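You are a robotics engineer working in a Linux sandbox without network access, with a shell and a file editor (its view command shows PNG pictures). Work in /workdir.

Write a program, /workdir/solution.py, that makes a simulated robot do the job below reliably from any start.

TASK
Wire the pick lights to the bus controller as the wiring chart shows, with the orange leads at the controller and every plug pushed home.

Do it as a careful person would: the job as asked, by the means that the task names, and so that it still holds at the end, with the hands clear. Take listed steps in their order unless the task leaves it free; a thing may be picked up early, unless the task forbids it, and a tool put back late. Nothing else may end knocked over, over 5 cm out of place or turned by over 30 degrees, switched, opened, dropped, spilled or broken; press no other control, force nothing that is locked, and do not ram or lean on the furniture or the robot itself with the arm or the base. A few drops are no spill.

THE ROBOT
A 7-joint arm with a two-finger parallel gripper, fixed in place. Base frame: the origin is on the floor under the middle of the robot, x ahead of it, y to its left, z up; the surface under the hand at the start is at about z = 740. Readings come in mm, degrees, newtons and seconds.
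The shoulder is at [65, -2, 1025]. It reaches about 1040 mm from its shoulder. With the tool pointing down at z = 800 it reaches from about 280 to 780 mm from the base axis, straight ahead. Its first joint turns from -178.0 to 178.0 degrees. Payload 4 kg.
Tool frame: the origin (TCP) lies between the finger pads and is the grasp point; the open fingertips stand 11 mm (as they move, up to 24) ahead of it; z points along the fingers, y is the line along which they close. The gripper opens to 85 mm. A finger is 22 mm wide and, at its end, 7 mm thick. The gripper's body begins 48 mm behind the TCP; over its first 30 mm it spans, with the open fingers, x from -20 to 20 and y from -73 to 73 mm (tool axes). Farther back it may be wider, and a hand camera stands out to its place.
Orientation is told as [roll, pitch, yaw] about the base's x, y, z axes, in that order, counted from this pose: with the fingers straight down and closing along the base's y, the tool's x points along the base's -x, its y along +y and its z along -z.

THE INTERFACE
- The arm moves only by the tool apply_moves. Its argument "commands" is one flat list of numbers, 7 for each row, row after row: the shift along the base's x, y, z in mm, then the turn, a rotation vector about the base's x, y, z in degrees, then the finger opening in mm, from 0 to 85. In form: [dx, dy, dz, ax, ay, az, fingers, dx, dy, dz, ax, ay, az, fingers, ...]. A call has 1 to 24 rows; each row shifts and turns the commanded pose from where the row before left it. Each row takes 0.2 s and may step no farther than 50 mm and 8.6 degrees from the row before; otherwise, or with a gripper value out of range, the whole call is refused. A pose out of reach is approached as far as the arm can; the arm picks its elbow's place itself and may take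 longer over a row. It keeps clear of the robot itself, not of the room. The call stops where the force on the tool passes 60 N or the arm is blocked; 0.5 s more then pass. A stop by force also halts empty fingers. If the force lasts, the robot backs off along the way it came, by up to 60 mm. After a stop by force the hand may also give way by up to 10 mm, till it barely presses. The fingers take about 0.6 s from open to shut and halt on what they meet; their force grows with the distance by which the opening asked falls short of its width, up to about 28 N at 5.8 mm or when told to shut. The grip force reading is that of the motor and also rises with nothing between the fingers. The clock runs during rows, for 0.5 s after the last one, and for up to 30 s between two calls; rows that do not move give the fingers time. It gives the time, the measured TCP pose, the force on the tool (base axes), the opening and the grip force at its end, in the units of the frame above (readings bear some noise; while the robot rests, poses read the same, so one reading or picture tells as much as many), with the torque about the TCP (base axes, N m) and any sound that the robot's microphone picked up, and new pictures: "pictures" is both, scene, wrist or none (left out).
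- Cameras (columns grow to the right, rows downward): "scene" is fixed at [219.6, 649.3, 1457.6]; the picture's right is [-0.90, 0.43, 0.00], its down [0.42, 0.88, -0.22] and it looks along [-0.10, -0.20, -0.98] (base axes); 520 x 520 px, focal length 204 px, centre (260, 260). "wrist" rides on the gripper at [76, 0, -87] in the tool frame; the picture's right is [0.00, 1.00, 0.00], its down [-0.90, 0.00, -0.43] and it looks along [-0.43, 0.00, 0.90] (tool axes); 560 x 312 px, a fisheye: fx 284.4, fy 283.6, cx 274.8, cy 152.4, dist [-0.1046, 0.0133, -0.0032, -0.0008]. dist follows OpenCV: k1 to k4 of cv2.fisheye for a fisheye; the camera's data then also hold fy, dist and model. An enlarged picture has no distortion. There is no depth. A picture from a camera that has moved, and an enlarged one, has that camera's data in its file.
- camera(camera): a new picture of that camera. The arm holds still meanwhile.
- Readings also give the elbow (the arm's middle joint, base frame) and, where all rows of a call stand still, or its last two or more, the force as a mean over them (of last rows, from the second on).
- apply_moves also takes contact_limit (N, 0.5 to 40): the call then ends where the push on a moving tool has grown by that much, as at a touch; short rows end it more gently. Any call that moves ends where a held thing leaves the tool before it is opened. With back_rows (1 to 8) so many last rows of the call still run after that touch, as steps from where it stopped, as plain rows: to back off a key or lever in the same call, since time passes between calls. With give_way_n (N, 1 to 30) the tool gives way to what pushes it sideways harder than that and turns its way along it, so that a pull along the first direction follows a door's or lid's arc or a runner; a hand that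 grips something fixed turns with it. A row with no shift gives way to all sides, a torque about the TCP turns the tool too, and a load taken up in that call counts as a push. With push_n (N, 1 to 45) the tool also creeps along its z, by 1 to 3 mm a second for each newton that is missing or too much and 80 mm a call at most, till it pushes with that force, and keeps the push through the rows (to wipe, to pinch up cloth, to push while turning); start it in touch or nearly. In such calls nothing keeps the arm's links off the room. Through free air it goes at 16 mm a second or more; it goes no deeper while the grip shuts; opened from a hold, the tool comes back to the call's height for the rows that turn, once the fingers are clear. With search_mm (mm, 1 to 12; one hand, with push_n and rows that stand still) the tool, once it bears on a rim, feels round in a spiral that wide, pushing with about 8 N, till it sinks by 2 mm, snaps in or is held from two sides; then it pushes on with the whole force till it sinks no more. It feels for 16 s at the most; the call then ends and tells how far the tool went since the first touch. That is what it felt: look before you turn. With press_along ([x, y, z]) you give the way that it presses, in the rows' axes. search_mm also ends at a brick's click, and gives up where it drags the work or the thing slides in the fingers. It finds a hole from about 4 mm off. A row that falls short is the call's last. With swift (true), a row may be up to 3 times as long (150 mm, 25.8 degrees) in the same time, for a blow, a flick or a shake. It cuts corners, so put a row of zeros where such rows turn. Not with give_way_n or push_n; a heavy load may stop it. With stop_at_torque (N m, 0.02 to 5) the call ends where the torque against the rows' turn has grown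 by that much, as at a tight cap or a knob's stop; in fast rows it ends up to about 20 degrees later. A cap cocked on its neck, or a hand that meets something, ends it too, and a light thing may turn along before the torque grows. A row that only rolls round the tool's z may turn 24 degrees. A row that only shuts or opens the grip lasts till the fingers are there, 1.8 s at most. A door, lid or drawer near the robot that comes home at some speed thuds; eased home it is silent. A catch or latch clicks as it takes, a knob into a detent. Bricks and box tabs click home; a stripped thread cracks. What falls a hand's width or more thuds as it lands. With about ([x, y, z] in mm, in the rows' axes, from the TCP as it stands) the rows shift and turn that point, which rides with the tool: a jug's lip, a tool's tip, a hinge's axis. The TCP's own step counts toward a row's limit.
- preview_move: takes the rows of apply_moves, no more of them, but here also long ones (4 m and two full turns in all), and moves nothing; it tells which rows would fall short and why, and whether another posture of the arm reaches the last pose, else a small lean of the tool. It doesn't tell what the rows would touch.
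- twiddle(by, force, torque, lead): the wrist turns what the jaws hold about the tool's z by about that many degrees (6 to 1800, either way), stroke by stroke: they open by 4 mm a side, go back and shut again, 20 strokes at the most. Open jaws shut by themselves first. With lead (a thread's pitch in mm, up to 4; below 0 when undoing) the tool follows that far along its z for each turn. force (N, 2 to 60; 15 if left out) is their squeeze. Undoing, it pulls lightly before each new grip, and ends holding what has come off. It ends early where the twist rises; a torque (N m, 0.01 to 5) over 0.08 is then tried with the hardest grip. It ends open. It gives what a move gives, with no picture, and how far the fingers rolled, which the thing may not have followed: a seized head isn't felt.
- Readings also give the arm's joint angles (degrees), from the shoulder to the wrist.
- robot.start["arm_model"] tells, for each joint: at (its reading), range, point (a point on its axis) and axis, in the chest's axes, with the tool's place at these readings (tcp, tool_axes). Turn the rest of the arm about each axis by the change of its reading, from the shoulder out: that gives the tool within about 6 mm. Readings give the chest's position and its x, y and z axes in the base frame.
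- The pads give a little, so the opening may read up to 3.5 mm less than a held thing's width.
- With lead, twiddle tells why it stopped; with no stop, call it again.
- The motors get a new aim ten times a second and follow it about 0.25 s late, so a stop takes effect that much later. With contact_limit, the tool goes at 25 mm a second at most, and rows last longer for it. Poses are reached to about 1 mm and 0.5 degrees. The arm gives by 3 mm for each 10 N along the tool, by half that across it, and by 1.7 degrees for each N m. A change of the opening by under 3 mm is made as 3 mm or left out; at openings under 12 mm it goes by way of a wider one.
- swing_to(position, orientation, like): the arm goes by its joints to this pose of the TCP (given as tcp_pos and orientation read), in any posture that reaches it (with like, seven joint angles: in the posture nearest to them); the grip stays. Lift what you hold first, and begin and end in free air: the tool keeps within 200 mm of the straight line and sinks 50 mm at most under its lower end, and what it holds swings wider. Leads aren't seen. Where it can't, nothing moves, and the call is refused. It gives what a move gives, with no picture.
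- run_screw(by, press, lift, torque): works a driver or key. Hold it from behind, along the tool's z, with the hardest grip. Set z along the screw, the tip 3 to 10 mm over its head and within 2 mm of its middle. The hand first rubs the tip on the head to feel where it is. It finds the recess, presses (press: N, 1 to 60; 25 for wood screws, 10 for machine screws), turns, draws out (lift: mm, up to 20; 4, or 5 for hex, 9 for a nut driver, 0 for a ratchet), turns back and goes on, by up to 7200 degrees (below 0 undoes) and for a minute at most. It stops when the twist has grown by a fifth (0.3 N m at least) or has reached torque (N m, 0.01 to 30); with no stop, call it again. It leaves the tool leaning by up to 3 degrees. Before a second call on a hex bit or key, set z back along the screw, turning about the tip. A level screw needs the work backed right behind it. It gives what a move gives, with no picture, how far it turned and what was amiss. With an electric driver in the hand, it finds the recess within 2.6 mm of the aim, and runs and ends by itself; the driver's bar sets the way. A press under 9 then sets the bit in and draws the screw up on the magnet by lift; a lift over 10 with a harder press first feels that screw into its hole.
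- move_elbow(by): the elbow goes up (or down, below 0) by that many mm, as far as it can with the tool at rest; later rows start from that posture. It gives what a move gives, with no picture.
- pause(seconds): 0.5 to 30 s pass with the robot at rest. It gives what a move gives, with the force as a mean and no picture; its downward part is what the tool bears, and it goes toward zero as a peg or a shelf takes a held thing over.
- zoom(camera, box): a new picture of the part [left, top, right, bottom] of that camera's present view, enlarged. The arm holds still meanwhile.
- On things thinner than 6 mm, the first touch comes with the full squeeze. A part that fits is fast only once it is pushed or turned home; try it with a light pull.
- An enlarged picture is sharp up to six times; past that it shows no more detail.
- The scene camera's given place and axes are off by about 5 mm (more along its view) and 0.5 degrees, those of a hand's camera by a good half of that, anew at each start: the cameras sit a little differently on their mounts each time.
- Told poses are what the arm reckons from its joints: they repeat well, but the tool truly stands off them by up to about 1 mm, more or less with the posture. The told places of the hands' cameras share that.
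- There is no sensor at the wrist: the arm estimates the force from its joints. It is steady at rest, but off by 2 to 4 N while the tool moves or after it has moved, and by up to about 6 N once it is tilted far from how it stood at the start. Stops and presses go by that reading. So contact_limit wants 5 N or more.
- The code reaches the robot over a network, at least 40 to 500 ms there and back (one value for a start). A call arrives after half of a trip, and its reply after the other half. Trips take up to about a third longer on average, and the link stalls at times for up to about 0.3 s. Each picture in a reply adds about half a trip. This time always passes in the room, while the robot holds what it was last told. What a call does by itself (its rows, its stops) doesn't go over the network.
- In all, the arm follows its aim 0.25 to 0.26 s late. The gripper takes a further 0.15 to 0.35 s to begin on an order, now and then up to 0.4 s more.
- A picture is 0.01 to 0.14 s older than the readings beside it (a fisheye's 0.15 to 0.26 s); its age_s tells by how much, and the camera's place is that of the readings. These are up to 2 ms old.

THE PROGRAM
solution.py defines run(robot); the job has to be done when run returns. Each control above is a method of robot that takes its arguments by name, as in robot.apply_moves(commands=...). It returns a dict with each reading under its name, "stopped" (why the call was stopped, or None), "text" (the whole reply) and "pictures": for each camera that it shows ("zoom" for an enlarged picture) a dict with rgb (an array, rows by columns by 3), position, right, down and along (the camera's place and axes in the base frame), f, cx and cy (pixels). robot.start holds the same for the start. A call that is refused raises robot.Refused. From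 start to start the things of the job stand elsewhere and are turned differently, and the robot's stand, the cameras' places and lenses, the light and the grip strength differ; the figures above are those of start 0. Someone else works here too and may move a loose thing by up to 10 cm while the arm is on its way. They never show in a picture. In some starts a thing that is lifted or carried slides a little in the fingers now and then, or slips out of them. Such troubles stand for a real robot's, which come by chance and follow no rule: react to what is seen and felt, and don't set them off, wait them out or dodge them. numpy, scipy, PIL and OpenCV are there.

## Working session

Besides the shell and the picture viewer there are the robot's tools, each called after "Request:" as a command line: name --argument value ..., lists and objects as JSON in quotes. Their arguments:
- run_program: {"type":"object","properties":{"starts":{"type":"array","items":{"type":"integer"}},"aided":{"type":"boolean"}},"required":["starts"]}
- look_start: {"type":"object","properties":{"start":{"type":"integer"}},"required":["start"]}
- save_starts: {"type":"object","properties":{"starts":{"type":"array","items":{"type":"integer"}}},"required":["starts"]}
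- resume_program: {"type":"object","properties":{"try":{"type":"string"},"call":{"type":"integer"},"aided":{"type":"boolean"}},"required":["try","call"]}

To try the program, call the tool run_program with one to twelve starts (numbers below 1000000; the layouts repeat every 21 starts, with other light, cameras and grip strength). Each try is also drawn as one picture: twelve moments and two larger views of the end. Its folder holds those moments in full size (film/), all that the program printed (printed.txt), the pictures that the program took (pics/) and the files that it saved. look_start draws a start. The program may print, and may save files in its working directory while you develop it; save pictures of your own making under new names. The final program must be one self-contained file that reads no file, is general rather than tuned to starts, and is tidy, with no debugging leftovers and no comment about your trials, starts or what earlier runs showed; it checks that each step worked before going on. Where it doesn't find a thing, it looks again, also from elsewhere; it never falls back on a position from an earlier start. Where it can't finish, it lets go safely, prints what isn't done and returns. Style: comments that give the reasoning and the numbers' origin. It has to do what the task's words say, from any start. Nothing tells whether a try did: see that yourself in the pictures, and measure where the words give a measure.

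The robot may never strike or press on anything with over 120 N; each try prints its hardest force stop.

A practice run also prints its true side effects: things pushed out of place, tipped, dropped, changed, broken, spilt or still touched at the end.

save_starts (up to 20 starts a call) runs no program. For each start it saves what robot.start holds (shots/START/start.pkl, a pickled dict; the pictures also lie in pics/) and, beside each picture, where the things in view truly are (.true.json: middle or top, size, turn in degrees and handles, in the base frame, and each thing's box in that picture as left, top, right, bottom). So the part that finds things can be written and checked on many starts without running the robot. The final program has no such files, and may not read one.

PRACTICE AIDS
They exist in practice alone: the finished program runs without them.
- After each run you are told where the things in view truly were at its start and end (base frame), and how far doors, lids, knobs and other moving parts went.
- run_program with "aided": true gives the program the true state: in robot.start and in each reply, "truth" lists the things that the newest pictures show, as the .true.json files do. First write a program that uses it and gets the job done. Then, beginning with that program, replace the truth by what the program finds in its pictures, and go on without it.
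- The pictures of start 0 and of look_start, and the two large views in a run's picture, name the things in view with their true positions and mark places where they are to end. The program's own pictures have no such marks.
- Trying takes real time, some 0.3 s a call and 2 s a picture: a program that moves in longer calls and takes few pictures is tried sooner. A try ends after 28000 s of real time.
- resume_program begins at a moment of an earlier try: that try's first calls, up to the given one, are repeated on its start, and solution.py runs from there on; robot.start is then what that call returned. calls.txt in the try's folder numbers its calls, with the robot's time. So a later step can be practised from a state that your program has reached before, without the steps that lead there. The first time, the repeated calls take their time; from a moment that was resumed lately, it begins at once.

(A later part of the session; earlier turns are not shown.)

```bash
cd /workdir && cat src/40_rail.py src/50_chart.py src/70_survey.py
```

```text
# ---------------------------------------------------------------- the row of modules

class Rail:
    """The modules' front face. The origin is midway along the row of sockets; ahead points
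    into the face and left along the row. Sockets count from the left: 2 m is module m's IN
    and 2 m + 1 its OUT."""

    def __init__(self, origin, yaw):
        self.origin, self.yaw = np.array(origin, float), float(yaw)
        self.ahead, self.left = heading(yaw), heading(yaw + 90)
        self.bench = self.origin[2] - SOCKET_HEIGHT

    def point(self, ahead, left, height):
        """A point so far beyond the face, along the row, and above the bench."""
        return self.origin + ahead * self.ahead + left * self.left + (height - SOCKET_HEIGHT) * UP

    def place(self, point):
        """The inverse of point."""
        d = np.asarray(point) - self.origin
        return np.stack([d @ self.ahead, d @ self.left, d @ UP + SOCKET_HEIGHT], -1)

    def socket(self, index):
        return self.point(0, socket_left(index), SOCKET_HEIGHT)

    def box(self, aheads, lefts, heights):
        return np.array([self.point(*p) for p in itertools.product(aheads, lefts, heights)])


def module_left(module):
    return (2.5 - module) * MODULE_PITCH


def socket_left(index):
    return module_left(index // 2) + (-SOCKET_OFFSET if index % 2 else SOCKET_OFFSET)


def socket_name(index):
    return f"{MODULES[index // 2]} {'OUT' if index % 2 else 'IN'}"


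def rail_from_labels(view):
    """A rough place of the rail from the red, yellow, green and blue strips, and how many of
    the four agree with it. Other things have these colours too, but not in a row at this pitch."""
    level = (BENCH_Z + LABEL_HEIGHT) * UP
    blobs = []
    for module in range(1, 5):
        count, labels = cv2.connectedComponents(np.uint8(view.tint(MODULES[module]) > 0.75))
        for label in range(1, count):
            uv = np.argwhere(labels == label)[:, ::-1]
            if len(uv) < 20 or view.rays(uv)[:, 2].max() > -0.15:
                continue
            spots = view.on_plane(uv, level)[:, :2]
            long_way = np.linalg.eigh(np.cov(spots.T))[1]
            low, high = (spots @ long_way).min(0), (spots @ long_way).max(0)
            middle = long_way @ (low + high) / 2
            if 12 < high[1] - low[1] < 130 and np.linalg.norm(middle) < 1200:
                blobs.append((module, middle, high[1] - low[1]))
    best, best_score = None, 0.0
    for (m1, p1, _), (m2, p2, _) in itertools.combinations(blobs, 2):
        if m1 == m2 or abs(np.linalg.norm(p1 - p2) - MODULE_PITCH * (m2 - m1)) > 50:
            continue
        left = unit(p1 - p2)
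        middle = (p1 + p2 - left * (module_left(m1) + module_left(m2))) / 2
        chosen = {}
        for module, spot, length in blobs:
            miss = np.linalg.norm(spot - middle - left * module_left(module))
            worth = 1 + min(length, 94) / 94 - miss / 100       # a whole strip beats a button
            if miss < 50 and worth > chosen.get(module, (0,))[0]:
                chosen[module] = (worth, spot)
        score = sum(worth for worth, _ in chosen.values())
        if score > best_score and len(chosen) > 1 and left[1] * middle[0] > left[0] * middle[1]:
            best, best_score = chosen, score
    if best is None:
        return None, 0
    left, middle = np.polyfit([module_left(m) for m in best], [s for _, s in best.values()], 1)
    return Rail([*middle, BENCH_Z + SOCKET_HEIGHT], bearing(left) - 90), len(best)


def find_rail(arm, first_view):
    """Finds the modules to within a few mm, looking round if they are not in view."""
    rail, _ = rail_from_labels(first_view)
    azimuth = bearing(arm.position)
    turns = [0, -35, 35, -70, 70, -105]
    for _ in range(10):
        aimed = rail
        if aimed is None and not turns:
            break
        if aimed is None:
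            yaw = azimuth + turns.pop(0)
            arm.travel(450 * heading(yaw) + 1080 * UP, facing(yaw, 15))
        else:
            arm.travel(*arm.camera_pose(aimed.point(-230, 0, 330), facing(aimed.yaw, 25)))
        rail, agreeing = rail_from_labels(arm.look())
        if agreeing == 4 and aimed is not None and abs(wrap(rail.yaw - aimed.yaw)) < 8 \
                and np.linalg.norm(rail.origin - aimed.origin) < 50:
            return rail
    raise Trouble("the modules were not found")


def find_rim(view, rail, socket, reach):
    """The pixel of a socket's middle, found by its thin pale rim within reach mm of where it
    is expected, or None. The face is first drawn straight on, at 8 pixels to the mm."""
    scale, half = 8, np.array([6.75, 5.25])         # the rim's line is 13.5 by 10.5 mm
    xs, ys = (np.arange(-int(h * scale), int(h * scale) + 1) / scale for h in half + reach + 1)
    middle = rail.socket(socket)
    if not view.shows(plane_grid(middle, rail.left, UP, xs[[0, -1]] / 2, ys[[0, -1]] / 2)).all():
        return None
    face = view.sample(view.rgb.min(2), plane_grid(middle, rail.left, UP, xs, ys))
    lines = cv2.morphologyEx(face, cv2.MORPH_TOPHAT, np.ones((15, 15), np.uint8))
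    lines = cv2.GaussianBlur(np.minimum(lines, 0.4), (0, 0), 2.0)
    w, h = np.round(half * scale).astype(int)
    level, upright = cv2.blur(lines, (2 * w - 7, 1)), cv2.blur(lines, (1, 2 * h - 7))
    sides = np.array([level[:-2 * h, w:-w], level[2 * h:, w:-w],
                      upright[h:-h, :-2 * w], upright[h:-h, 2 * w:]])
    score = np.sqrt(np.maximum(sides, 0)).sum(0) + 4 * np.sqrt(np.maximum(sides.min(0), 0))
    row, col = np.unravel_index(score.argmax(), score.shape)
    if sides[:, row, col].min() < 0.035:
        return None
    row, col = ndimage.center_of_mass(np.maximum(score - 0.95 * score.max(), 0))
    return view.pixels(middle + (xs[w] + col / scale) * rail.left + (ys[h] + row / scale) * UP)


def fit_rail(sightings, rail):
    """The rail's pose and the camera's offset on its mount that best explain the sightings
    (picture, socket, pixel), and each sighting's miss in mm."""
    def build(x):
        return Rail(rail.origin + x[:3], rail.yaw + x[3]), x[4:]

    def misses(x):
        trial, fault = build(x)
        out = []
        for picture, socket, pixel in sightings:
            view, point = View(picture, fault), trial.socket(socket)
            out.append(np.cross(view.rays(pixel), point - view.origin))
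        return np.array(out)

    def residuals(x):
        # The arm's poses are good to about 0.5 mm, the mount to about 2 mm and 0.3 degrees.
        return np.r_[misses(x).ravel() / 0.5, x[4:7] / 2.0, x[7:] / 0.3,
                     (build(x)[0].bench - BENCH_Z) / BENCH_DOUBT]

    x = least_squares(residuals, np.zeros(10), loss="soft_l1", f_scale=2.0).x
    return *build(x), np.linalg.norm(misses(x), axis=1)


def rail_from_rims(close_ups, rail, reach):
    """How many rims in the close-ups (picture, module) agree on a pose of the rail, that pose,
    and the camera's offset."""
    sightings = [(view.picture, socket, find_rim(view, rail, socket, reach))
                 for view, module in close_ups for socket in (2 * module, 2 * module + 1)]
    sightings = [sighting for sighting in sightings if sighting[2] is not None]
    while len(sightings) >= 6:
        fitted, fault, misses = fit_rail(sightings, rail)
        if misses.max() < 1.5:
            return len(sightings), fitted, fault
        del sightings[misses.argmax()]
    return 0, rail, None


def measure_rail(arm, rail):
    """The rail's exact pose, from close-ups of its sockets. They are taken from different sides
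    and heights, so that the camera's offset on its mount comes out as well."""
    for _ in range(2):
        close_ups = []
        for module, turn, lean, back, high in (
                (0, 0, 20, 170, 150), (0, 30, 20, 170, 150), (2, -30, 20, 170, 150),
                (2, 0, 0, 130, 200), (3, 0, 40, 200, 125), (3, 30, 20, 170, 150),
                (5, -30, 20, 170, 150), (5, 0, 20, 170, 150)):
            eye = rail.point(0, module_left(module), high) - back * heading(rail.yaw + turn)
            arm.travel(*arm.camera_pose(eye, facing(rail.yaw + turn, lean)))
            box = rail.box([0], module_left(module) + np.array([-50, 50]), [10, 60])
            close_ups.append((arm.zoom(box), module))
        # The strips tell the distance least well. A wider search would take letters for rims.
        guesses = [Rail(rail.origin + shift * rail.ahead, rail.yaw) for shift in (0, -14, 14)]
        _, rail, _ = max((rail_from_rims(close_ups, guess, 12) for guess in guesses),
                         key=lambda result: result[0])
        agreeing, rail, fault = rail_from_rims(close_ups, rail, 8)
        if agreeing >= 12:
            arm.fault = fault
            return rail
    raise Trouble("the sockets could not be located")

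# ---------------------------------------------------------------- the chart

def read_diagram(view, rail):
    """The chart's connections as (OUT socket, IN socket, colour), or None.

    The diagram shows the modules in a row, and each lead as a line that goes down from one
    socket, across, and up to the other. Its coloured headings give its place and scale;
    lengths below are in units of the headings' pitch."""
    slope = 0.5 * rail.ahead + 0.866 * UP           # the board leans back by 30 degrees
    grid = plane_grid(rail.point(145, 0, 101), -rail.left, slope,
                      np.arange(-260, 260, 0.5), np.arange(330, -30, -0.5))
    flat = {c: view.sample(np.float32(view.tint(c) > 0.45), grid) for c in HUES}
    headings = []
    for colour in MODULES[1:5]:
        solid = cv2.morphologyEx((flat[colour] > 0.5).astype(np.uint8), cv2.MORPH_CLOSE,
                                 np.ones((9, 9), np.uint8))
        count, _, stats, _ = cv2.connectedComponentsWithStats(solid)
        if count < 2:
            return None
        x, y, w, h, _ = stats[1 + stats[1:, 4].argmax()]
        headings.append([x + (w - 1) / 2, y + (h - 1) / 2])
    across, origin = np.polyfit(range(1, 5), headings, 1)
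    if np.abs(origin + np.outer(range(1, 5), across) - headings).max() > 0.08 * abs(across[0]):
        return None
    down = np.array([-across[1], across[0]])
    step, top = 0.01, 0.8                           # the lines leave the modules at 0.76
    xs, ys = np.arange(-0.5, 5.5, step), np.arange(top, 3.2, step)
    uv = (origin + xs[None, :, None] * across + ys[:, None, None] * down).astype(np.float32)
    columns = [int(round((s // 2 + (0.226 if s % 2 else -0.226) + 0.5) / step)) for s in range(12)]
    scores = np.zeros((2, 6, 6))
    for k, colour in enumerate(LEAD_COLOURS):
        ink = cv2.remap(flat[colour], uv[..., 0], uv[..., 1], cv2.INTER_LINEAR)
        upright, level = cv2.dilate(ink, np.ones((1, 13))), cv2.dilate(ink, np.ones((5, 1)))
        for source, target in itertools.permutations(range(6), 2):
            a, b = sorted((columns[2 * source + 1], columns[2 * target]))
            for y in range(10, len(ys) - 30):
                drawn = min(upright[:y, a].mean(), upright[:y, b].mean(), level[y, a:b].mean())
                # a line that only passes this level goes on below it
                beyond = max(upright[y + 8:y + 22, c].mean() for c in (a, b))
                scores[k, source, target] = max(scores[k, source, target], drawn - beyond)
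    sources, targets = linear_sum_assignment(-scores.max(0))
    if scores.max(0)[sources, targets].min() < 0.5:
        return None
    links = [(2 * int(s) + 1, 2 * int(t), LEAD_COLOURS[scores[:, s, t].argmax()])
             for s, t in zip(sources, targets)]
    at_controller = all((colour == "orange") == (min(a, b) < 2) for a, b, colour in links)
    return links if at_controller else None


def read_chart(arm, rail):
    corners = np.r_[rail.box([145], [-215, 215], [100]), rail.box([285], [-215, 215], [345])]
    for back, left, height in ((200, 0, 365), (170, 40, 340), (240, -40, 380), (200, 0, 300)):
        arm.travel(*arm.camera_pose(rail.point(-back, left, height), facing(rail.yaw, 54)))
        links = read_diagram(arm.zoom(corners), rail)
        if links:
            return links
    raise Trouble("the chart could not be read")



# ---------------------------------------------------------------- the leads on the bench

CABLE_LENGTH = 355.0     # from boot to boot
CABLE_RADIUS = 2.25
TRACE_STEP = 6.0         # cables are followed in steps of this length
UNSEEN_INK = 0.6         # a cable may go on outside the pictures, though less likely
COILED_GAP = 66.0        # an untouched lead lies in a U, its plugs side by side so far apart


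def seated_plug(rail, socket, colour):
    return Plug.lying(colour, rail.socket(socket) - BODY[0] * rail.ahead, rail.yaw)


class TopView:
    """A picture from above, drawn onto the level of the lying plugs at 1 pixel to the mm.
    The modules and the plugs that are in them are blanked out."""

    SIZE = 720

    def __init__(self, view, rail, seated):
        self.view, self.rail = view, rail
        self.axes = np.array([-rail.left, -rail.ahead])
        self.middle = view.on_plane(np.array(view.rgb.shape[1::-1]) / 2, rail.point(0, 0, BODY[2]))
        self.corner = self.middle - self.SIZE / 2 * self.axes.sum(0)
        grid = plane_grid(self.corner, *self.axes, np.arange(self.SIZE), np.arange(self.SIZE))
        uv = view.pixels(grid).astype(np.float32)
        self.seen = cv2.remap(np.ones(view.rgb.shape[:2], np.float32), uv, None, cv2.INTER_NEAREST)
        self.tints = {colour: cv2.remap(view.tint(colour), uv, None, cv2.INTER_LINEAR)
                      for colour in (*LEAD_COLOURS, "black")}
        for tint in self.tints.values():
            self.paint(tint, rail.box([0, 150], [-297, 297], [0, 100]), 0)
            for socket, colour in seated.items():
                self.paint(tint, seated_plug(rail, socket, colour).points(SIGNS * (BODY + 1.5)), 0)

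    def cells(self, points):
        """Where points in space appear in this drawing, as (column, row)."""
        eye = self.view.origin
        rays = np.asarray(points) - eye
        return (eye + rays * (self.corner[2] - eye[2]) / rays[..., 2:] - self.corner) @ self.axes.T

    def point(self, cell):
        return self.corner + np.asarray(cell) @ self.axes

    def paint(self, image, corners, value):
        cv2.fillConvexPoly(image, cv2.convexHull(np.int32(np.rint(self.cells(corners)))), value)

    def cable_ink(self, colour):
        """How likely a cable of this colour is in each cell of the one level."""
        ink = np.minimum(cv2.GaussianBlur(self.tints[colour], (0, 0), 1.2) / 0.8, 1)
        return np.where(self.seen > 0, ink, UNSEEN_INK)[None]


def lookup(image, cells):
    """The image's values at (column, row) or (column, row, level) places; 0 outside it."""
    index = np.moveaxis(np.rint(cells).astype(int), -1, 0)[::-1]
    within = np.all([(i >= 0) & (i < size) for i, size in zip(index, image.shape)], 0)
    return image[tuple(index * within)] * within


def find_plugs(top, colour):
    """The loose plugs of a colour, as (plug, sureness). A plug is a thick patch of the colour,
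    with a black boot at one end and a bare tip at the other; cables may hide parts of it."""
    tint = np.minimum(2.5 * top.tints[colour], 1)           # glare leaves flat tops pale
    ink = np.minimum(2.5 * sum(top.tints[c] for c in LEAD_COLOURS), 1)
    boot = np.maximum(np.minimum(1.5 * top.tints["black"], 1), 0.3 * ink)
    depth = cv2.distanceTransform(np.uint8(ink > 0.5), cv2.DIST_L2, 3)
    near = cv2.blur(tint, (15, 15))
    seeds = 2.0 * np.argwhere(((depth >= 5) & (near > 0.35))[::2, ::2])[:, ::-1]
    if not len(seeds):
        return []
    yaws = np.arange(0, 360, 10.0)
    frames = np.array([[top.axes @ heading(yaw), top.axes @ heading(yaw + 90)] for yaw in yaws])

    def cover(image, xs, ys):
        local = np.array(list(itertools.product(xs, ys)), float)
        return lookup(image, seeds[:, None, None] + local @ frames).mean(-1)

    body = cover(0.25 * tint + 0.75 * ink, range(-14, 15, 4), (-7, -3, 3, 7))
    score = (3 * body - 2) * (0.5 + 0.4 * cover(boot, (-20, -22, -24, -26), (-2, 0, 2))
                              + 0.1 * cover(tint, (-32, -36, -40), (0,))
                              - 0.2 * cover(tint, (22, 26), (-4, 0, 4))
                              - 0.1 * cover(tint, (-22, -26), (-9, 9)))
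    score[cover(tint, range(-12, 13, 6), (-6, 0, 6)) < 0.55] = 0
    found = []
    while score.max() > 0.3:
        seed, turn = np.unravel_index(score.argmax(), score.shape)
        guess = Plug.lying(colour, top.point(seeds[seed]), yaws[turn])
        plug, share = fit_plug([top.view], guess, (5, 5, 0.5, 3, 3, 12), (4.0, 2.5, 1.5))
        found.append((plug, score.max() * share))
        local = (top.point(seeds) - guess.centre) @ guess.axes
        score[(np.abs(local[:, 0]) < 24) & (np.abs(local[:, 1]) < 15)] = 0
    return distinct(found)


def distinct(found):
    """The sightings by falling sureness, without those that lie where a surer one does."""
    kept = []
    for plug, sureness in sorted(found, key=lambda item: -item[1]):
        offsets = [np.abs((plug.centre - other.centre) @ other.axes) for other, _ in kept]
        if sureness > 0.2 and not any(d[0] < 26 and d[1] < 14 for d in offsets):
            kept.append((plug, sureness))
    return kept


def cable_exit(drawing, plug):
    """The cell (column, row, level) where the cable leaves the boot, and its direction there."""
    start, further = drawing.cells(plug.points([[BOOT[1][0], 0, 0], [BOOT[1][0] - 10, 0, 0]]))
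    return np.r_[start, 0][:3], np.arctan2(*(further - start)[1::-1])


def follow_cable(drawing, plug, limit):
    """Follows the colour from a plug's boot by a beam search that prefers gentle bends, and so
    goes straight on at crossings. After each step it yields the length so far and the likely
    paths (in cells) with their last directions and their costs, the best first."""
    ink = drawing.cable_ink(plug.colour)
    turns, climbs = np.array(list(itertools.product(
        np.radians(np.arange(-30, 31, 5)), (0, -0.5, 0.5, -1, 1) if len(ink) > 1 else (0,)))).T
    start, way = cable_exit(drawing, plug)
    paths, way, cost = start[None, None], np.array([way]), np.zeros(1)
    for length in np.arange(TRACE_STEP, limit, TRACE_STEP):
        cost = (cost[:, None] + 3 * turns ** 2 + 0.3 * climbs ** 2).ravel()
        way = (way[:, None] + turns).ravel()
        stride = np.c_[TRACE_STEP * np.cos(way), TRACE_STEP * np.sin(way), np.tile(climbs, len(paths))]
        at = np.repeat(paths[:, -1], len(turns), 0) + stride
        cost += 2 - lookup(ink, at) - lookup(ink, at - stride / 2)
        order = np.argsort(cost)[:230 * len(turns)]
        keys = np.rint(np.c_[at[order] / 2.5, way[order] % (2 * np.pi) / 0.2]) @ [1e7, 1e4, 1e2, 1]
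        keep = order[np.sort(np.unique(keys, return_index=True)[1])[:350 + 10 * len(turns)]]
        paths = np.concatenate([paths[keep // len(turns)], at[keep, None]], 1)
        way, cost = way[keep], cost[keep]
        yield length, paths, way, cost


def trace(drawing, plug, ends):
    """For each of these other plugs: how badly a cable of the known length fits between the
    two, and its likeliest way."""
    goals, outward = map(np.array, zip(*(cable_exit(drawing, end) for end in ends)))
    best = [(np.inf, None)] * len(ends)
    for length, paths, way, cost in follow_cable(drawing, plug, CABLE_LENGTH + 50):
        if length > CABLE_LENGTH - 90:
            gap = np.linalg.norm(paths[:, -1:] - goals, axis=-1)
            total = (cost[:, None] + (gap / 5) ** 2 + 4 * (1 + np.cos(way[:, None] - outward))
                     + ((length - CABLE_LENGTH) / 20) ** 2)
            for end, path in enumerate(total.argmin(0)):
                if total[path, end] < best[end][0]:
                    best[end] = total[path, end], paths[path]
    return best


def trace_costs(top, ends):
    """For each two of these plugs, how badly a cable fits between them in this picture."""
    shown = np.array([lookup(top.seen, cable_exit(top, end)[0][:2]) > 0 for end in ends])
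    costs = np.full((len(ends), len(ends)), np.inf)
    for first in np.flatnonzero(shown) if shown.sum() > 1 else ():
        costs[first] = [cost for cost, _ in trace(top, ends[first], ends)]
    costs[:, ~shown] = np.inf
    return np.minimum(costs, costs.T)


def pairings(items):
    """All ways to split the items into twos."""
    if not items:
        yield []
    for k in range(1, len(items)):
        for rest in pairings(items[1:k] + items[k + 1:]):
            yield [(items[0], items[k])] + rest


def rank_pairings(tops, ends, count, earlier):
    """The ways in which count plugs, of which these were found, may share cables: as (cost,
    pairs of indices), the likeliest first. Beside the traced cable it counts if two plugs still
    lie in their U, or where an earlier pair lay."""
    costs, found = np.zeros((count, count)), len(ends)
    costs[:found, found:] = 15.0
    costs[:found, :found] = np.minimum(np.min([trace_costs(top, ends) for top in tops], 0), 30.0)
    for (i, a), (j, b) in itertools.combinations(enumerate(ends), 2):
        along, across, _ = (b.centre - a.centre) @ a.axes
        odd = np.array([along / 10, (abs(across) - COILED_GAP) / 6, wrap(a.yaw - b.yaw) / 12])
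        moved = min((np.linalg.norm([a.centre - p.centre, b.centre - q.centre])
                     for pair in earlier for p, q in (pair, pair[::-1])), default=np.inf)
        costs[i, j] -= 10 * np.exp(-odd @ odd / 2) + 10 * np.exp(-moved / 25)
    return sorted((sum(costs[pair] for pair in way), way) for way in pairings(list(range(count))))


def strays(view, plug, rear, front, side):
    """How many square mm of other leads show round a plug, in a patch of its own level."""
    grid = plane_grid(plug.centre, heading(plug.yaw), heading(plug.yaw + 90),
                      np.arange(rear, front + 1.0), np.arange(-side, side + 1.0))
    ink = np.max([view.sample(view.tint(colour), grid) for colour in LEAD_COLOURS], 0) > 0.45
    margin = 2 * view.focal[0] / np.linalg.norm(plug.centre - view.origin)
    return int((~inside(plug.outline(view, "body")[1], view.pixels(grid[ink]), margin)).sum())


def is_covered(view, plug):
    """Whether a cable runs where it would end up between the fingers. It would wrap round a
    finger there, and could pull its own plug out when the hand leaves."""
    return strays(view, plug, -23, 19, 17) > 10
```

```bash
cd /workdir && cat src/72_space.py src/75_order.py src/80_hand.py; cat dev/spy.py dev/lg dev/ev dev/mos.py dev/replay.py
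```

```text
class Surroundings:
    """A loose plug's cable and the other leads round it, in space. Pictures from three sides
    are drawn onto one level after another, at 1 cell to the mm: only at its true height does a
    cable come to lie at the same place in all of them."""

    SIZE, LEVELS, LEVEL_PITCH = 560, 14, 3.0

    def __init__(self, views, rail, middle, plug, mate, others):
        self.views, self.rail = views, rail
        self.axes = np.array([-rail.left, -rail.ahead, self.LEVEL_PITCH * UP])
        self.corner = np.r_[middle[:2], rail.bench + CABLE_RADIUS]
        self.corner -= self.SIZE / 2 * self.axes[:2].sum(0)
        inks = [np.maximum(*(view.tint(colour) for colour in LEAD_COLOURS)) for view in views]
        self.seen = self.draw([np.zeros_like(ink) for ink in inks]).min(0) < 0.5

        cost, path = (np.inf, None) if mate is None else trace(self, plug, [mate])[0]
        if cost > 45:           # without its other end, only the first stretch is sure
            path = list(follow_cable(self, plug, 80))[-1][1][0]
        self.cable = self.point(path)

        foreign = [ink * (1 - self.own_outline(view, plug)) for view, ink in zip(views, inks)]
        solid = (self.draw(inks).min(0) > 0.45) & ((self.draw(foreign) > 0.45).sum(0) > 1) & self.seen
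        # A cable on the bench seems to reach up to 9 mm, which is below the fourth level.
        self.clearance = {}
        for raised, lowest in ((False, 0), (True, 3)):
            taken = cv2.morphologyEx(np.uint8(solid[lowest:].any(0)), cv2.MORPH_OPEN, np.ones((2, 2)))
            for other in others:
                corners = self.cells(other.points(SIGNS * [TIP[0], *BODY[1:]]))[:, :2]
                cv2.fillConvexPoly(taken, cv2.convexHull(np.int32(np.rint(corners))), 1)
            self.clearance[raised] = cv2.distanceTransform(1 - taken, cv2.DIST_L2, 3)

    def cells(self, points):
        return (np.asarray(points) - self.corner) @ np.linalg.inv(self.axes)

    def point(self, cell):
        return self.corner + np.asarray(cell) @ self.axes

    def draw(self, images):
        """Each view's image on each level; 1 where the view does not reach."""
        square = np.float32([[0, 0], [1, 0], [1, 1], [0, 1]]) * self.SIZE
        drawn = np.zeros((len(images), self.LEVELS, self.SIZE, self.SIZE), np.float32)
        for k, level in np.ndindex(drawn.shape[:2]):
            pixels = self.views[k].pixels(self.point(np.c_[square, np.full(4, level)]))
            drawn[k, level] = cv2.warpPerspective(
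                images[k], cv2.getPerspectiveTransform(np.float32(pixels), square),
                (self.SIZE, self.SIZE), borderValue=1)
        return drawn

    def cable_ink(self, colour):
        """How likely a cable of this colour is in each cell. Other leads may hide it."""
        inks = [np.max([view.tint(c) * (1 if c == colour else UNSEEN_INK) for c in LEAD_COLOURS], 0)
                for view in self.views]
        ink = self.draw([cv2.GaussianBlur(ink, (0, 0), 1.2) / 0.85 for ink in inks]).min(0)
        return np.where(self.seen, np.minimum(ink, 1), UNSEEN_INK)

    def own_outline(self, view, plug):
        """A picture that is 1 on the plug and its cable, and for 2.5 mm round them."""
        scale = view.focal[0] / np.linalg.norm(plug.centre - view.origin)
        own = np.zeros(view.rgb.shape[:2], np.uint8)
        body = np.int32(np.rint(plug.outline(view, "body")[1]))
        cv2.fillConvexPoly(own, body, 1)
        cv2.polylines(own, [body], True, 1, int(round(5 * scale)))
        cv2.polylines(own, [np.int32(np.rint(view.pixels(self.cable)))], False, 1,
                      int(round((2 * CABLE_RADIUS + 5) * scale)))
        return own

    def room(self, point, yaw, opening, raised=False):
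        """How far other leads stay from fingers that stand round a point, and from the space
        between them. With raised, cables that lie flat on the bench do not count."""
        half = opening / 2 + FINGER_THICKNESS
        footprint = plane_grid(point, heading(yaw), heading(yaw + 90),
                               np.linspace(-FINGER_HALF_WIDTH - 4, FINGER_HALF_WIDTH, 9),
                               np.linspace(-half, half, 13))
        return lookup(self.clearance[raised], self.cells(footprint)[..., :2]).min()


# ---------------------------------------------------------------- the order of work

@functools.lru_cache(None)
def seated_curve(first, second):
    """Where a lead will hang between two sockets, plugs included, as (ahead, left) points: a
    rod that turns through 180 degrees, with as much of that in its middle as gives the span."""
    right, left = sorted((socket_left(first), socket_left(second)))
    u = (np.arange(60) + 0.5) / 60
    way = np.pi * u - np.arange(-0.6, 1.2, 0.02)[:, None] * np.sin(2 * np.pi * u)
    curves = np.cumsum(np.stack([-np.cos(way), np.sin(way)], -1), 1) * CABLE_LENGTH / 60
    curve = curves[np.abs(curves[:, -1, 1] - (left - right)).argmin()] + [-44, right]
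    stub = np.c_[np.arange(0, -44, -6), np.zeros(8)]
    return np.r_[stub + [0, right], curve, stub[::-1] + [0, left]]


def cover_cost(link, places):
    """How much a seated lead will be in the way of plugs that still lie at these places."""
    curve = np.float32(seated_curve(*link))
    depths = np.array([cv2.pointPolygonTest(curve, (float(a), float(b)), True) for a, b in places])
    stubs = np.linalg.norm(curve[[3, -4], None] - places, axis=-1).min(0)
    return np.sum(np.exp(-(depths / 30) ** 4) + 0.15 * (depths > 0) + 2 * np.exp(-(stubs / 50) ** 4))


def plan_order(rail, leads, links, awkward):
    """The plug and the socket to begin with. leads are pairs of loose plugs, links the open
    connections; awkward says how hard each plug is to take just now.

    A seated lead hangs over the bench, so the whole order is chosen such that few plugs are
    covered before their turn, and no lead is dragged far. The left plug goes to the left
    socket, which keeps the cable free of loops."""
    leads = [sorted(lead, key=lambda plug: -rail.place(plug.centre)[1]) for lead in leads]
    places = np.array([[rail.place(plug.centre)[:2] for plug in lead] for lead in leads])
    sockets = [tuple(sorted(link[:2])) for link in links]
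    cover = [[cover_cost(pair, lead) for lead in places] for pair in sockets]

    def opening_move(i, k):
        """The cost of the better end to begin with, and that end. Its cable must not come to
        lie across the other plug."""
        costs = []
        for end, outward in ((0, 1), (1, -1)):
            ahead, left = places[i, 1 - end]
            aside = outward * (socket_left(sockets[k][end]) - left)
            drag = np.hypot(aside, ahead + 44)
            costs.append(np.clip((45 - aside) / 25, 0, 2) + (drag / 330) ** 4
                         + 0.1 * np.clip(1 + ahead / 120, 0, 1))
        return costs

    @functools.lru_cache(None)
    def rest(open_leads, open_links):
        return min((cost + min(ends) for cost, ends, _, _ in choices(open_leads, open_links)),
                   default=0.0)

    def choices(open_leads, open_links):
        for i, k in itertools.product(open_leads, open_links):
            if leads[i][0].colour == links[k][2]:
                others = open_leads - {i}
                yield (sum(cover[k][j] for j in others) + rest(others, open_links - {k}),
                       opening_move(i, k), i, k)

    options = [(cost + ends[end] + 0.5 * sum(map(awkward, leads[i])), i, k, end)
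               for cost, ends, i, k in choices(frozenset(range(len(leads))),
                                               frozenset(range(len(links))))
               for end in (0, 1)]
    _, i, k, end = min(options)
    return leads[i][end], sockets[k][end]


# ---------------------------------------------------------------- room for the hand

FINGERTIP = 24.0         # how far the nearly shut fingers' ends stand ahead of the TCP
FINGER_HALF_WIDTH = 11.0
FINGER_THICKNESS = 7.0
PICK_OPENING = 28.0      # 4.5 mm of play on either side of a plug
CABLE_OPENING = 15.0     # and as much on either side of a cable
HOVER = 75.0             # the hand looks at a plug from so far back along the fingers
OVER_CABLE = 5.5         # fingers that stop at this height clear a cable lying on the bench
CARRY_HEIGHT = 70.0      # of a carried plug: over the seated ones, whose tops are at 44


def block(xs, ys, zs, spacing):
    """Points that fill a box and its mirror image in y."""
    ticks = [np.linspace(a, b, int((b - a) / spacing) + 2) for a, b in (xs, ys, zs)]
    points = np.array(list(itertools.product(*ticks)))
    return np.r_[points, points * [1, -1, 1]]


# The hand in the tool's axes: finger ends, finger joints, links, body, wrist and camera.
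HAND = np.concatenate([
    block((-11, 11), (PICK_OPENING / 2, PICK_OPENING / 2 + 7), (5, FINGERTIP), 7),
    block((-11, 11), (PICK_OPENING / 2, PICK_OPENING / 2 + 14), (-14, 5), 8),
    block((-20, 20), (PICK_OPENING / 2, PICK_OPENING / 2 + 30), (-48, -14), 15),
    block((-20, 20), (0, 70), (-78, -44), 25),
    block((-45, 45), (0, 45), (-200, -78), 45),
    block((55, 97), (0, 25), (-110, -80), 25)])


def grasp_pose(point, yaw, lean, floor):
    """The tool pose whose fingers stand on either side of a point, with their lowest corner at
    the height floor."""
    tool = facing(yaw, lean)
    ends = np.r_[point[:2], floor + FINGER_HALF_WIDTH * abs(tool[2, 0])]
    return ends - FINGERTIP * tool[:, 2], tool


def has_room(rail, pose, plugs):
    """Whether the hand can come to a pose along its fingers without touching the modules (100
    high), their buttons (112), the duct and the chart behind them, or one of these plugs."""
    position, tool = pose
    points = np.concatenate([position + (HAND - [0, 0, back]) @ tool.T for back in (0, 35, HOVER)])
    ahead, left, height = rail.place(points).T
    over_rail = np.abs(left) < 303 + 90 * (ahead > 35)
    if np.any(over_rail & (ahead > -3) & (height < 104 + 18 * (ahead > 10))) or ahead.max() > 130:
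        return False
    low = points[height < 60]
    return not any(np.all(np.abs((low - plug.centre) @ plug.axes) < [28, *(BODY[1:] + 1.5)], 1).any()
                   for plug in plugs if np.linalg.norm(plug.centre - position) < 150)


def choose_lean(chain, rail, plug, others, socket=None):
    """The least lean at which the hand can take a plug, and reach the socket with it, or None.
    It needs 12 degrees to clear the modules; past 36 its camera comes too near the bench."""
    if abs(wrap(plug.yaw - rail.yaw)) > 105:
        return None
    for spare, lean in itertools.product((35, 12), range(12, 37, 4)):
        poses = [grasp_pose(plug.centre, plug.yaw, lean, plug.centre[2] - 6)]
        if socket is not None:
            seat = seated_plug(rail, socket, plug.colour).centre
            poses.append(grasp_pose(seat, rail.yaw, lean, seat[2] - 6))
        if min(chain.slack(*pose) for pose in poses) > spare and has_room(rail, poses[0], others):
            return lean
    return None


def body_moves(around, plug):
    """Ways to move a plug held by its body, as (grip, its yaw, the opening, where the grip goes,
    its turn, the length of cable left behind it, cost)."""
    square = np.clip(wrap(around.rail.yaw - plug.yaw), -100, 100)
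    for along in (0, -12, 12):
        grip = plug.points([along, 0, 0])
        room = around.room(grip, plug.yaw, PICK_OPENING, raised=True)
        for way, far, turn in itertools.product(range(0, 360, 30), (30, 55, 85), (0, square)):
            if room > 1:
                yield (grip, plug.yaw, PICK_OPENING, grip + far * heading(way), turn,
                       CABLE_LENGTH - 15, 2 * max(6 - room, 0) + 0.3 * abs(along))


def cable_moves(around, plug):
    """Like body_moves, for a grip on the cable. The plug then trails behind like a cart."""
    cable = around.cable[:32]
    for k in range(2, len(cable) - 1):
        grip, yaw = cable[k], bearing(cable[k - 1] - cable[k + 1])
        room, rod = around.room(grip, yaw, CABLE_OPENING), bearing(plug.centre - grip)
        for aside, far in itertools.product(range(-80, 81, 20), (35, 55, 80, 110)):
            goal = grip - far * heading(rod + aside)
            if room > 1 and (k % 2 == 0 or room < 8):
                yield (grip, yaw, CABLE_OPENING, goal, wrap(bearing(plug.centre - goal) - rod),
                       CABLE_LENGTH - TRACE_STEP * k,
                       2 * max(10 - room, 0) + 0.5 * k + 0.05 * abs(aside))


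def plan_shift(chain, around, plug, others, anchor, tried):
    """How to bring a plug to where it can be taken: the tool poses at which to grip its lead
    and to let go, and the opening; or None. anchor is where the cable leaves a seated plug, or
    None; tried are the grips that have not helped so far."""
    rail, ranked = around.rail, []
    for grip, yaw, opening, goal, turn, slack, cost in itertools.chain(body_moves(around, plug),
                                                                       cable_moves(around, plug)):
        after = Plug.lying(plug.colour, goal + turned(turn * UP) @ (plug.centre - grip),
                           plug.yaw + turn)
        ahead, left, _ = rail.place([grip, goal, after.centre]).T
        if ahead[2] < -BENCH_DEPTH + 55 or ahead[0] < -BENCH_DEPTH or abs(left[2]) > 480 \
                or np.linalg.norm(goal[:2]) < 300:
            continue
        # The stiff cable needs about 25 mm more than the straight line.
        if anchor is not None and np.linalg.norm(goal - anchor) > slack - 25:
            continue
        # A seated cable has little to give, so the fingers had better not take one along.
        way = lookup(around.clearance[False], around.cells(np.linspace(grip, goal, 12))[1:, :2])
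        cost += (0.06 * np.linalg.norm(goal - grip) + 0.1 * abs(wrap(after.yaw - rail.yaw))
                 + 3 * max(opening / 2 + 4 - way.min(), 0)
                 - 1.5 * min(around.room(after.centre, after.yaw, PICK_OPENING), 22)
                 + 15 * sum(np.linalg.norm((grip - place)[:2]) < 10 for place in tried))
        ranked.append((cost, grip, yaw, opening, goal, turn, after))
    ranked.sort(key=lambda move: move[0])
    for strict in (True, False):
        for _, grip, yaw, opening, goal, turn, after in ranked[:200]:
            if strict and choose_lean(chain, rail, after, others) is None:
                continue
            if abs(wrap(yaw + turn / 2 - rail.yaw)) > 90:
                yaw += 180
            floor = rail.bench + (0.5 if opening == CABLE_OPENING else OVER_CABLE)
            for lean in (0, 12, 24, 32, -12):
                start = grasp_pose(grip, yaw, lean, floor)
                end = grasp_pose(goal, yaw + turn, lean, floor + 3)
                if min(chain.slack(*start), chain.slack(*end)) > 12 \
                        and has_room(rail, start, others) and has_room(rail, end, others):
                    return start, end, opening
    return None


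_real_run = run


def run(robot):
    import pickle, time, os, traceback
    out = open('dev.txt', 'w')
    def log(*a): print(*a, file=out, flush=True)
    R = []
    def P(p): 
        r = R[0]; return '(%d,%d,%.0f|%d)' % (*r.place(p.centre), wrap(p.yaw - r.yaw))
    class Spy:
        def __init__(s): s.start = robot.start; s.Refused = robot.Refused; s.n = 0
        def __getattr__(s, name):
            def call(**k):
                s.n += 1
                try: r = getattr(robot, name)(**k)
                except robot.Refused as e:
                    log('   #%d %s REFUSED %s' % (s.n, name, e)); raise
                if name in ('apply_moves', 'move_elbow', 'swing_to') and R:
                    heard = [l for l in r['text'].split('\n') if 'heard' in l]
                    log('   #%d t%.0f %s' % (s.n, r['time'], name[:5]), '%.1f %.1f %.1f' % tuple(R[0].place(r['tcp_pos'])), 'F %.0f %.0f %.0f' % tuple(np.array(r['force']) @ np.array([R[0].ahead, R[0].left, UP]).T), 'w', r['gripper_width'], r['finger_force'], 'J', ' '.join('%d' % j for j in r['joint angles']), 'STOP ' + r['stopped'] if r['stopped'] else '', *heard)
                elif name == 'zoom':
                    log('   #%d zoom' % s.n); pickle.dump(r['pictures']['zoom'], open('z%03d.pkl' % s.n, 'wb')) if False else None
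                return r
            return call
    G = globals()
    def wrap_fn(owner, name, fmt):
        f = owner[name] if isinstance(owner, dict) else getattr(owner, name)
        def g(*a, **k):
            t = time.process_time()
            try: r = f(*a, **k)
            except (Mishap, Trouble) as e:
                if not hasattr(e, 'said'): e.said = 1; log('MISHAP in', name, e); EV.append(str(e)[:28])
                raise
            s = fmt(r, *a, **k)
            if s is not None: log(name, s, '[%.1fs]' % (time.process_time() - t) if time.process_time() - t > 0.5 else '')
            return r
        if isinstance(owner, dict): owner[name] = g
        else: setattr(owner, name, g)
    EV = []
    def on_rail(r, arm, _):
        R.append(r); pickle.dump((r.origin, r.yaw, arm.gain, arm.fault), open('cal.pkl', 'wb')); return '%s %.1f %s' % (r.origin.round(1), r.yaw, arm.fault.round(1))
    wrap_fn(G, 'measure_rail', on_rail)
    wrap_fn(G, 'find_plugs', lambda r, top, c: '  ' + c + ' ' + ' '.join(P(p) + '%.2f' % s for p, s in r) if r else None)
    wrap_fn(G, 'rank_pairings', lambda r, tops, ends, n, e: '  ' + ' '.join('%s-%s' % tuple(P(ends[k]) if k < len(ends) else '?' for k in p) for p in r[0][1]) + ' margin %.1f' % (r[1][0] - r[0][0] if len(r) > 1 else 99))
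    wrap_fn(G, 'locate', lambda r, v, g: '  %s %.2f roll %.0f pitch %.0f' % (P(r[0]), r[1], np.degrees(np.arcsin(r[0].axes[2, 1])), np.degrees(np.arcsin(r[0].axes[2, 0]))))
    wrap_fn(G, 'plan_shift', lambda r, ch, a, p, o, an, t: (EV.append('shift') or '%s ' % P(p) + ('%s -> %s open %d' % (*(R[0].place(x[0] + 24 * x[1][:, 2]).round().astype(int)[:2] for x in r[:2]), r[2]) if r else 'NONE')))
    wrap_fn(Job, 'look_round', lambda r, j, p, m: EV.append('round') or '%s mate %s len %d room %s' % (P(p), P(m) if m else None, 6 * len(r.cable), [round(float(r.room(p.points([x, 0, 0]), p.yaw, 28, True))) for x in (0, -7)]))
    wrap_fn(Job, 'survey', lambda r, j, *a: ((EV.append('missing') or 'MISSING ') if len(j.loose) + len(j.seated) < 12 else '') + ' '.join(map(P, j.loose)))
    wrap_fn(Job, 'next_step', lambda r, j, *a: '==== %s -> %d' % (P(r[0]), r[1]))
    wrap_fn(Job, 'find_again', lambda r, j, p: '%s strays %d' % (P(r[1]), strays(r[0].view, r[1], -23, 19, 17)))
    wrap_fn(Job, 'measure_hold', lambda r, j: '%s pitch %.1f' % (j.held.centre.round(1), np.degrees(np.arcsin(-j.held.axes[2, 0]))))
    wrap_fn(Job, 'gaps', lambda r, j, s: {k: v if v is None else round(float(v), 1) for k, v in r.items()})
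    wrap_fn(Job, 'press', lambda r, *a: (None if r else EV.append('nosnap')) or r)
    for n in ('pick', 'carry', 'insert', 'plug_in', 'push_from_behind', 'shift_lead', 'wire'):
        wrap_fn(Job, n, lambda r, *a, **k: None)
    if 'dev_hook' in G: G['dev_hook'](log)
    _real_run(Spy())
    EV.extend('pop' for l in open('dev.txt') if 'pop' in l)
    import collections; print(dict(collections.Counter(EV)))
#!/bin/bash
# lg run [from] [count]: the log without move lines
grep -v -e '^   #' -e ^measure_hold -e '^press True' runs/$1/dev.txt | cut -c1-${W:-200} | tail -n +${2:-1} | head -${3:-60}
#!/bin/bash
# ev run pattern [count]: matching log lines with the last zoom's call number
awk -v pat="$2" '/^   #[0-9]+ zoom/{z=$1} $0~pat{print z, substr($0,1,'${W:-150}')}' runs/$1/dev.txt | head -${3:-40}
import sys,glob,os,re; sys.path.insert(0,'/workdir/dev')
from lib import *
import pickle, base, draw
def cal(d):
    o,y,g,f=pickle.load(open('/workdir/runs/'+d+'/cal.pkl','rb')); return Rail(o,y),g,f
def views(d):
    """call number -> View"""
    rail,g,f=cal(d); D='/workdir/runs/'+d
    calls=[int(l.split()[0]) for l in open(D+'/calls.txt') if l.split()[-1]=='zoom']
    class L(dict):
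        def __getitem__(s,n): return View(base.load(dict.__getitem__(s,n)),f,g)
    return L(zip(calls,sorted(glob.glob(D+'/pics/*_zoom.png'),key=lambda p:int(os.path.basename(p).split('_')[0]))))
def flat(rail,v,lefts,aheads=(-40,340),k=1.0):
    grid=plane_grid(rail.point(0,0,8),-rail.left,-rail.ahead,np.arange(*lefts,k),np.arange(*aheads,k))
    return np.clip(v.sample(v.rgb,grid)*255,0,255).astype(np.uint8)
if __name__=='__main__':
    # mos.py scale ncols run:call,call ...
    k=float(sys.argv[1]); n=int(sys.argv[2]); ims=[]
    for a in sys.argv[3:]:
        d,cs=a.split(':'); V=views(d)
        for c in map(int,cs.split(',')):
            c=min(x for x in V if x>=c)
            im=cv2.resize(np.ascontiguousarray(V[c].picture['rgb'][::-1,::-1]),None,fx=k,fy=k,interpolation=cv2.INTER_AREA); cv2.putText(im,'%s #%d'%(d[9:],c),(3,im.shape[0]-5),0,0.5,(255,0,0),1); ims.append(im)
    draw.save('a.png',ims,n)
import sys; sys.path.insert(0,'/workdir/dev')
from mos import *
LINKS=[(1,4,'orange'),(3,0,'orange'),(5,8,'teal'),(7,2,'teal'),(9,10,'teal'),(11,6,'teal')]
COL={s:c for *e,c in LINKS for s in e}
def surveys(d):
    """(zoom calls, seated) for each survey; (call, seated) for each close look"""
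    seated={}; z=[]; out=[]; close=[]; sock=None
    for l in open('/workdir/runs/%s/dev.txt'%d):
        m=re.match(r'   #(\d+) zoom',l)
        if m: z.append(int(m.group(1)))
        elif l.startswith('survey'): out.append((z,dict(seated))); z=[]
        elif l.startswith('next_step'): sock=int(re.search(r'-> (\d+)',l).group(1))
        elif l.startswith('press True'): seated[sock]=COL[sock]
        elif l.startswith(('find_again','MISHAP in find_again')): close.append((z[-1],dict(seated))); z=[]
        elif l.startswith(('measure_rail','locate','measure_hold','gaps','MISHAP')): z=[]
    return out,close
def P(rail,p): return '(%d,%d|%d)'%(*rail.place(p.centre)[:2],wrap(p.yaw-rail.yaw))
if __name__=='__main__':
  for d in sys.argv[1:]:
    rail,g,f=cal(d); V=views(d); S,C=surveys(d); last=None; rep=0
    for z,seated in S:
        rep=rep+1 if seated==last else 0; last=seated
        if rep>2: continue
        found={c:[] for c in LEAD_COLOURS}
        for n in z:
            top=TopView(V[n],rail,seated)
            for c in found:
                found[c]=distinct(found[c]+[(p,s*unit(top.view.origin-p.centre)[2]**2) for p,s in find_plugs(top,c)])
        for c in found:
            want=sum(COL[s]==c and s not in seated for s in range(12)); F=found[c]
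            bad=[P(rail,p)+'%.2f'%s for p,s in F[:want] if s<0.45]; extra=[P(rail,p)+'%.2f'%s for p,s in F[want:]]
            if len(F)<want or bad or extra: print(d[9:],z,c,'want',want,'got',len(F),'weak',*bad,'extra',*extra)
```

```bash
cd /workdir && for r in 015_start9; do grep -n -v "^find_plugs" runs/$r/dev.txt | sed -n 1,75p | cut -c1-130; done
```

```text
1:   #8 zoom
2:   #10 zoom
3:   #13 zoom
4:   #15 zoom
5:   #17 zoom
6:   #19 zoom
7:   #21 zoom
8:   #24 zoom
9:   #26 zoom
10:measure_rail [412.8 512.4 775.8] 45.1 [-1.6  0.6 -3.8 -0.  -0.1 -0.1] [0.5s]
11:   #27 t52 apply -113.2 -268.5 300.1 F -0 0 -0 w 85.2 0.1 J -7 45 -76 71 -134 -88 -14 
12:   #28 zoom
14:   #29 t55 apply -113.9 -0.2 298.9 F 0 -1 0 w 85.2 0.1 J 23 41 -72 74 -137 -86 -44 
15:   #30 zoom
18:   #31 t58 apply -113.5 271.2 299.3 F -0 -1 -0 w 85.2 0.1 J 67 53 -59 40 -131 -98 -56 
19:   #32 zoom
22:survey (-105,324,8|-32) (-112,213,8|-16) (-130,150,8|-17) (-70,380,8|-32) (-179,-211,8|14) (-96,32,8|3) (-107,-64,8|8) (-65,-29
23:rank_pairings   (-105,324,8|-32)-(-70,380,8|-32) (-112,213,8|-16)-(-130,150,8|-17) margin 74.9 
24:rank_pairings   (-179,-211,8|14)-(-195,-146,8|15) (-96,32,8|3)-(-100,98,8|3) (-107,-64,8|8)-(-97,-129,8|9) (-65,-290,8|-1)-(-67
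25:next_step ==== (-130,150,8|-17) -> 3 [1.3s]
26:   #33 t62 apply -76.8 149.3 178.2 F -0 -1 1 w 85.2 0.2 J 46 55 -61 68 -128 -78 -58 
27:   #34 zoom
29:find_again (-131,150,8|-17) strays 0 
30:   #35 t64 apply -151.9 157.8 149.5 F 1 -2 1 w 27.6 0.1 J 51 45 -52 90 -127 -64 -90 
31:   #36 t65 apply -151.8 156.7 101.6 F -1 0 1 w 27.6 0.0 J 52 48 -49 93 -123 -58 -94 
32:   #37 zoom
33:locate   (-132,150,8|-16) 0.75 roll 0 pitch 1 
34:   #38 t67 apply -141.3 154.0 51.7 F -1 -1 0 w 27.6 0.0 J 53 53 -45 93 -119 -53 -97 
35:   #39 t69 apply -137.4 151.7 26.7 F 0 -2 3 w 27.6 0.0 J 54 55 -43 94 -116 -51 -99 
36:   #40 t71 apply -137.3 151.6 26.8 F 0 -1 3 w 18.8 25.8 J 54 55 -43 94 -116 -51 -99 
37:   #41 t73 apply -140.9 152.6 89.0 F -0 -0 2 w 18.8 25.6 J 52 50 -48 92 -122 -57 -94 
38:   #42 t75 apply -69.8 127.1 88.3 F 0 -0 1 w 18.8 25.3 J 44 56 -53 83 -121 -59 -66 
39:   #43 t77 apply -44.0 126.8 55.1 F -1 0 2 w 18.8 25.9 J 45 60 -50 79 -119 -57 -64 
40:   #44 zoom
41:measure_hold [-0.9  0.3 19.7] pitch -11.7 
42:   #45 t79 apply -37.1 127.3 55.2 F -0 -0 -0 w 18.8 26.3 J 45 61 -50 78 -119 -58 -63 
43:   #46 t81 apply -23.9 126.7 55.6 F -17 -4 5 w 18.8 25.4 J 46 62 -51 73 -120 -60 -59 
44:   #47 t83 apply -19.8 126.9 55.3 F -16 -4 4 w 18.8 25.8 J 46 63 -50 72 -120 -61 -59  heard: snap
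45:   #48 t84 apply -20.1 126.8 55.0 F -3 -1 0 w 19.2 25.9 J 46 62 -50 73 -119 -59 -60 
46:press True 
47:   #49 t85 apply -19.0 126.9 55.1 F 1 -0 -0 w 28.0 0.2 J 46 62 -50 73 -120 -60 -60 
48:   #50 t87 apply -35.5 127.2 135.3 F 0 -0 -1 w 28.0 0.1 J 45 55 -54 73 -125 -66 -57 
49:   #51 t90 apply -113.8 270.9 300.1 F -0 -1 0 w 28.0 0.0 J 68 52 -56 40 -134 -97 -56 
50:   #52 zoom
53:   #53 t93 apply -112.7 -1.0 299.5 F -1 -1 0 w 28.0 0.0 J 24 39 -67 74 -140 -84 -42 
54:   #54 zoom
57:   #55 t96 apply -114.0 -268.9 299.1 F 0 1 0 w 28.0 0.2 J -7 43 -71 72 -138 -86 -12 
58:   #56 zoom
60:survey (-80,231,8|32) (-106,324,8|-32) (-71,380,8|-31) (-179,-210,8|14) (-108,-64,8|8) (-96,32,8|3) (-65,-289,8|-1) (-98,-129,8
61:rank_pairings   (-15,127,36|0)-(-80,231,8|32) (-106,324,8|-32)-(-71,380,8|-31) margin 74.4 
62:rank_pairings   (-179,-210,8|14)-(-196,-146,8|15) (-108,-64,8|8)-(-98,-129,8|9) (-96,32,8|3)-(-100,98,8|3) (-65,-289,8|-1)-(-67
63:next_step ==== (-80,231,8|32) -> 0 [1.2s]
64:   #57 t101 apply -27.1 232.5 177.4 F -1 -0 2 w 28.0 0.1 J 62 63 -55 41 -129 -86 -49 
65:   #58 zoom
67:find_again (-79,231,8|33) strays 0 
68:   #59 t104 apply -97.2 220.9 150.9 F 1 -1 -0 w 28.0 0.1 J 49 55 -62 77 -123 -66 -36 
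69:   #60 t105 apply -97.2 219.8 100.3 F 1 -0 1 w 28.0 0.0 J 49 59 -59 80 -120 -60 -39 
70:   #61 zoom
71:locate   (-80,232,16|33) 0.64 roll 0 pitch 11 
72:   #62 t107 apply -88.4 227.1 59.6 F -1 -1 0 w 28.0 0.0 J 51 63 -57 79 -117 -57 -40 
73:   #63 t109 apply -84.5 229.5 35.0 F -1 -1 1 w 28.0 0.0 J 51 65 -55 79 -115 -55 -40 
74:   #64 t111 apply -84.5 229.4 35.3 F -1 -1 1 w 19.2 25.5 J 51 65 -55 79 -115 -55 -40 
75:   #65 t113 apply -87.5 226.8 89.5 F 0 -1 -1 w 19.2 25.7 J 50 61 -59 78 -118 -60 -38 
76:   #66 t115 apply -66.2 273.8 89.7 F -1 -1 0 w 18.8 25.5 J 65 68 -53 45 -130 -81 -56 
77:   #67 t117 apply -40.1 273.0 56.7 F 0 -1 1 w 18.8 25.7 J 66 73 -52 39 -129 -80 -51 
78:   #68 zoom
79:measure_hold [ 1.3  0.4 21.8] pitch 4.4 
80:   #69 t119 apply -29.4 272.6 57.5 F 0 -1 0 w 18.8 25.7 J 71 79 -53 19 -131 -92 -41 
81:   #70 t121 apply -22.2 273.8 57.1 F -16 -4 3 w 18.8 25.7 J 77 84 -52 1 -130 -99 -32 
82:   #71 t123 apply -25.6 271.6 58.3 F -0 -0 -1 w 18.8 25.6 J 70 79 -56 19 -127 -92 -41 
83:press False 
84:   #72 t124 apply -38.0 271.4 57.9 F 0 -0 -0 w 18.8 26.2 J 68 77 -56 27 -128 -89 -45 
85:   #73 zoom
86:measure_hold [ 1.5  0.5 22.8] pitch 3.4 
87:   #74 t126 apply -28.6 272.8 59.8 F -0 -0 -1 w 18.8 25.6 J 69 78 -56 23 -127 -90 -43 
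```

```bash
cd /workdir && cat runs/01[45]_*/dev.txt | grep '^locate' | awk '{print}' | sed 's/[(),|]/ /g' | awk '{printf "h%s s%s r%s p%s\n",$4,$6,$8,$10}' | sort -t s -k2 -n | head -60 | paste - - - - - -; echo; cat runs/01[45]_*/dev.txt | grep '^locate' | wc -l
```

```text
h9 s0.46 r-7 p1	h9 s0.52 r-5 p1	h9 s0.53 r-4 p1	h9 s0.55 r-0 p1	h9 s0.55 r4 p1	h18 s0.57 r0 p8
h9 s0.59 r0 p-0	h17 s0.61 r-1 p5	h8 s0.62 r3 p4	h7 s0.63 r-3 p2	h16 s0.64 r0 p11	h8 s0.64 r-3 p3
h10 s0.65 r3 p0	h7 s0.65 r3 p1	h9 s0.65 r-4 p1	h9 s0.65 r1 p-0	h15 s0.66 r-1 p7	h7 s0.66 r-2 p2
h7 s0.66 r-3 p2	h9 s0.66 r-2 p-0	h10 s0.67 r0 p1	h12 s0.67 r-0 p6	h15 s0.67 r-1 p5	h9 s0.67 r3 p1
h8 s0.68 r3 p1	h11 s0.69 r0 p0	h8 s0.69 r-1 p1	h8 s0.69 r-3 p1	h8 s0.69 r4 p-1	h9 s0.69 r0 p1
h9 s0.69 r3 p0	h9 s0.69 r4 p1	h8 s0.70 r2 p0	h9 s0.70 r-1 p5	h9 s0.70 r-3 p1	h9 s0.70 r1 p-1
h10 s0.71 r1 p1	h11 s0.71 r-2 p1	h7 s0.71 r-2 p1	h8 s0.71 r-1 p2	h8 s0.71 r-2 p-0	h8 s0.71 r3 p1
h9 s0.71 r-1 p0	h9 s0.71 r0 p1	h7 s0.72 r-2 p1	h8 s0.72 r4 p3	h11 s0.73 r-1 p-3	h8 s0.74 r0 p0
h9 s0.74 r1 p0	h10 s0.75 r0 p-1	h8 s0.75 r0 p1	h8 s0.75 r1 p2	h10 s0.76 r-1 p0	h10 s0.76 r-5 p-3
h7 s0.76 r-2 p2	h7 s0.76 r-5 p2	h7 s0.76 r4 p1	h8 s0.76 r-1 p1	h8 s0.76 r-5 p3	h8 s0.76 r1 p4

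279
```

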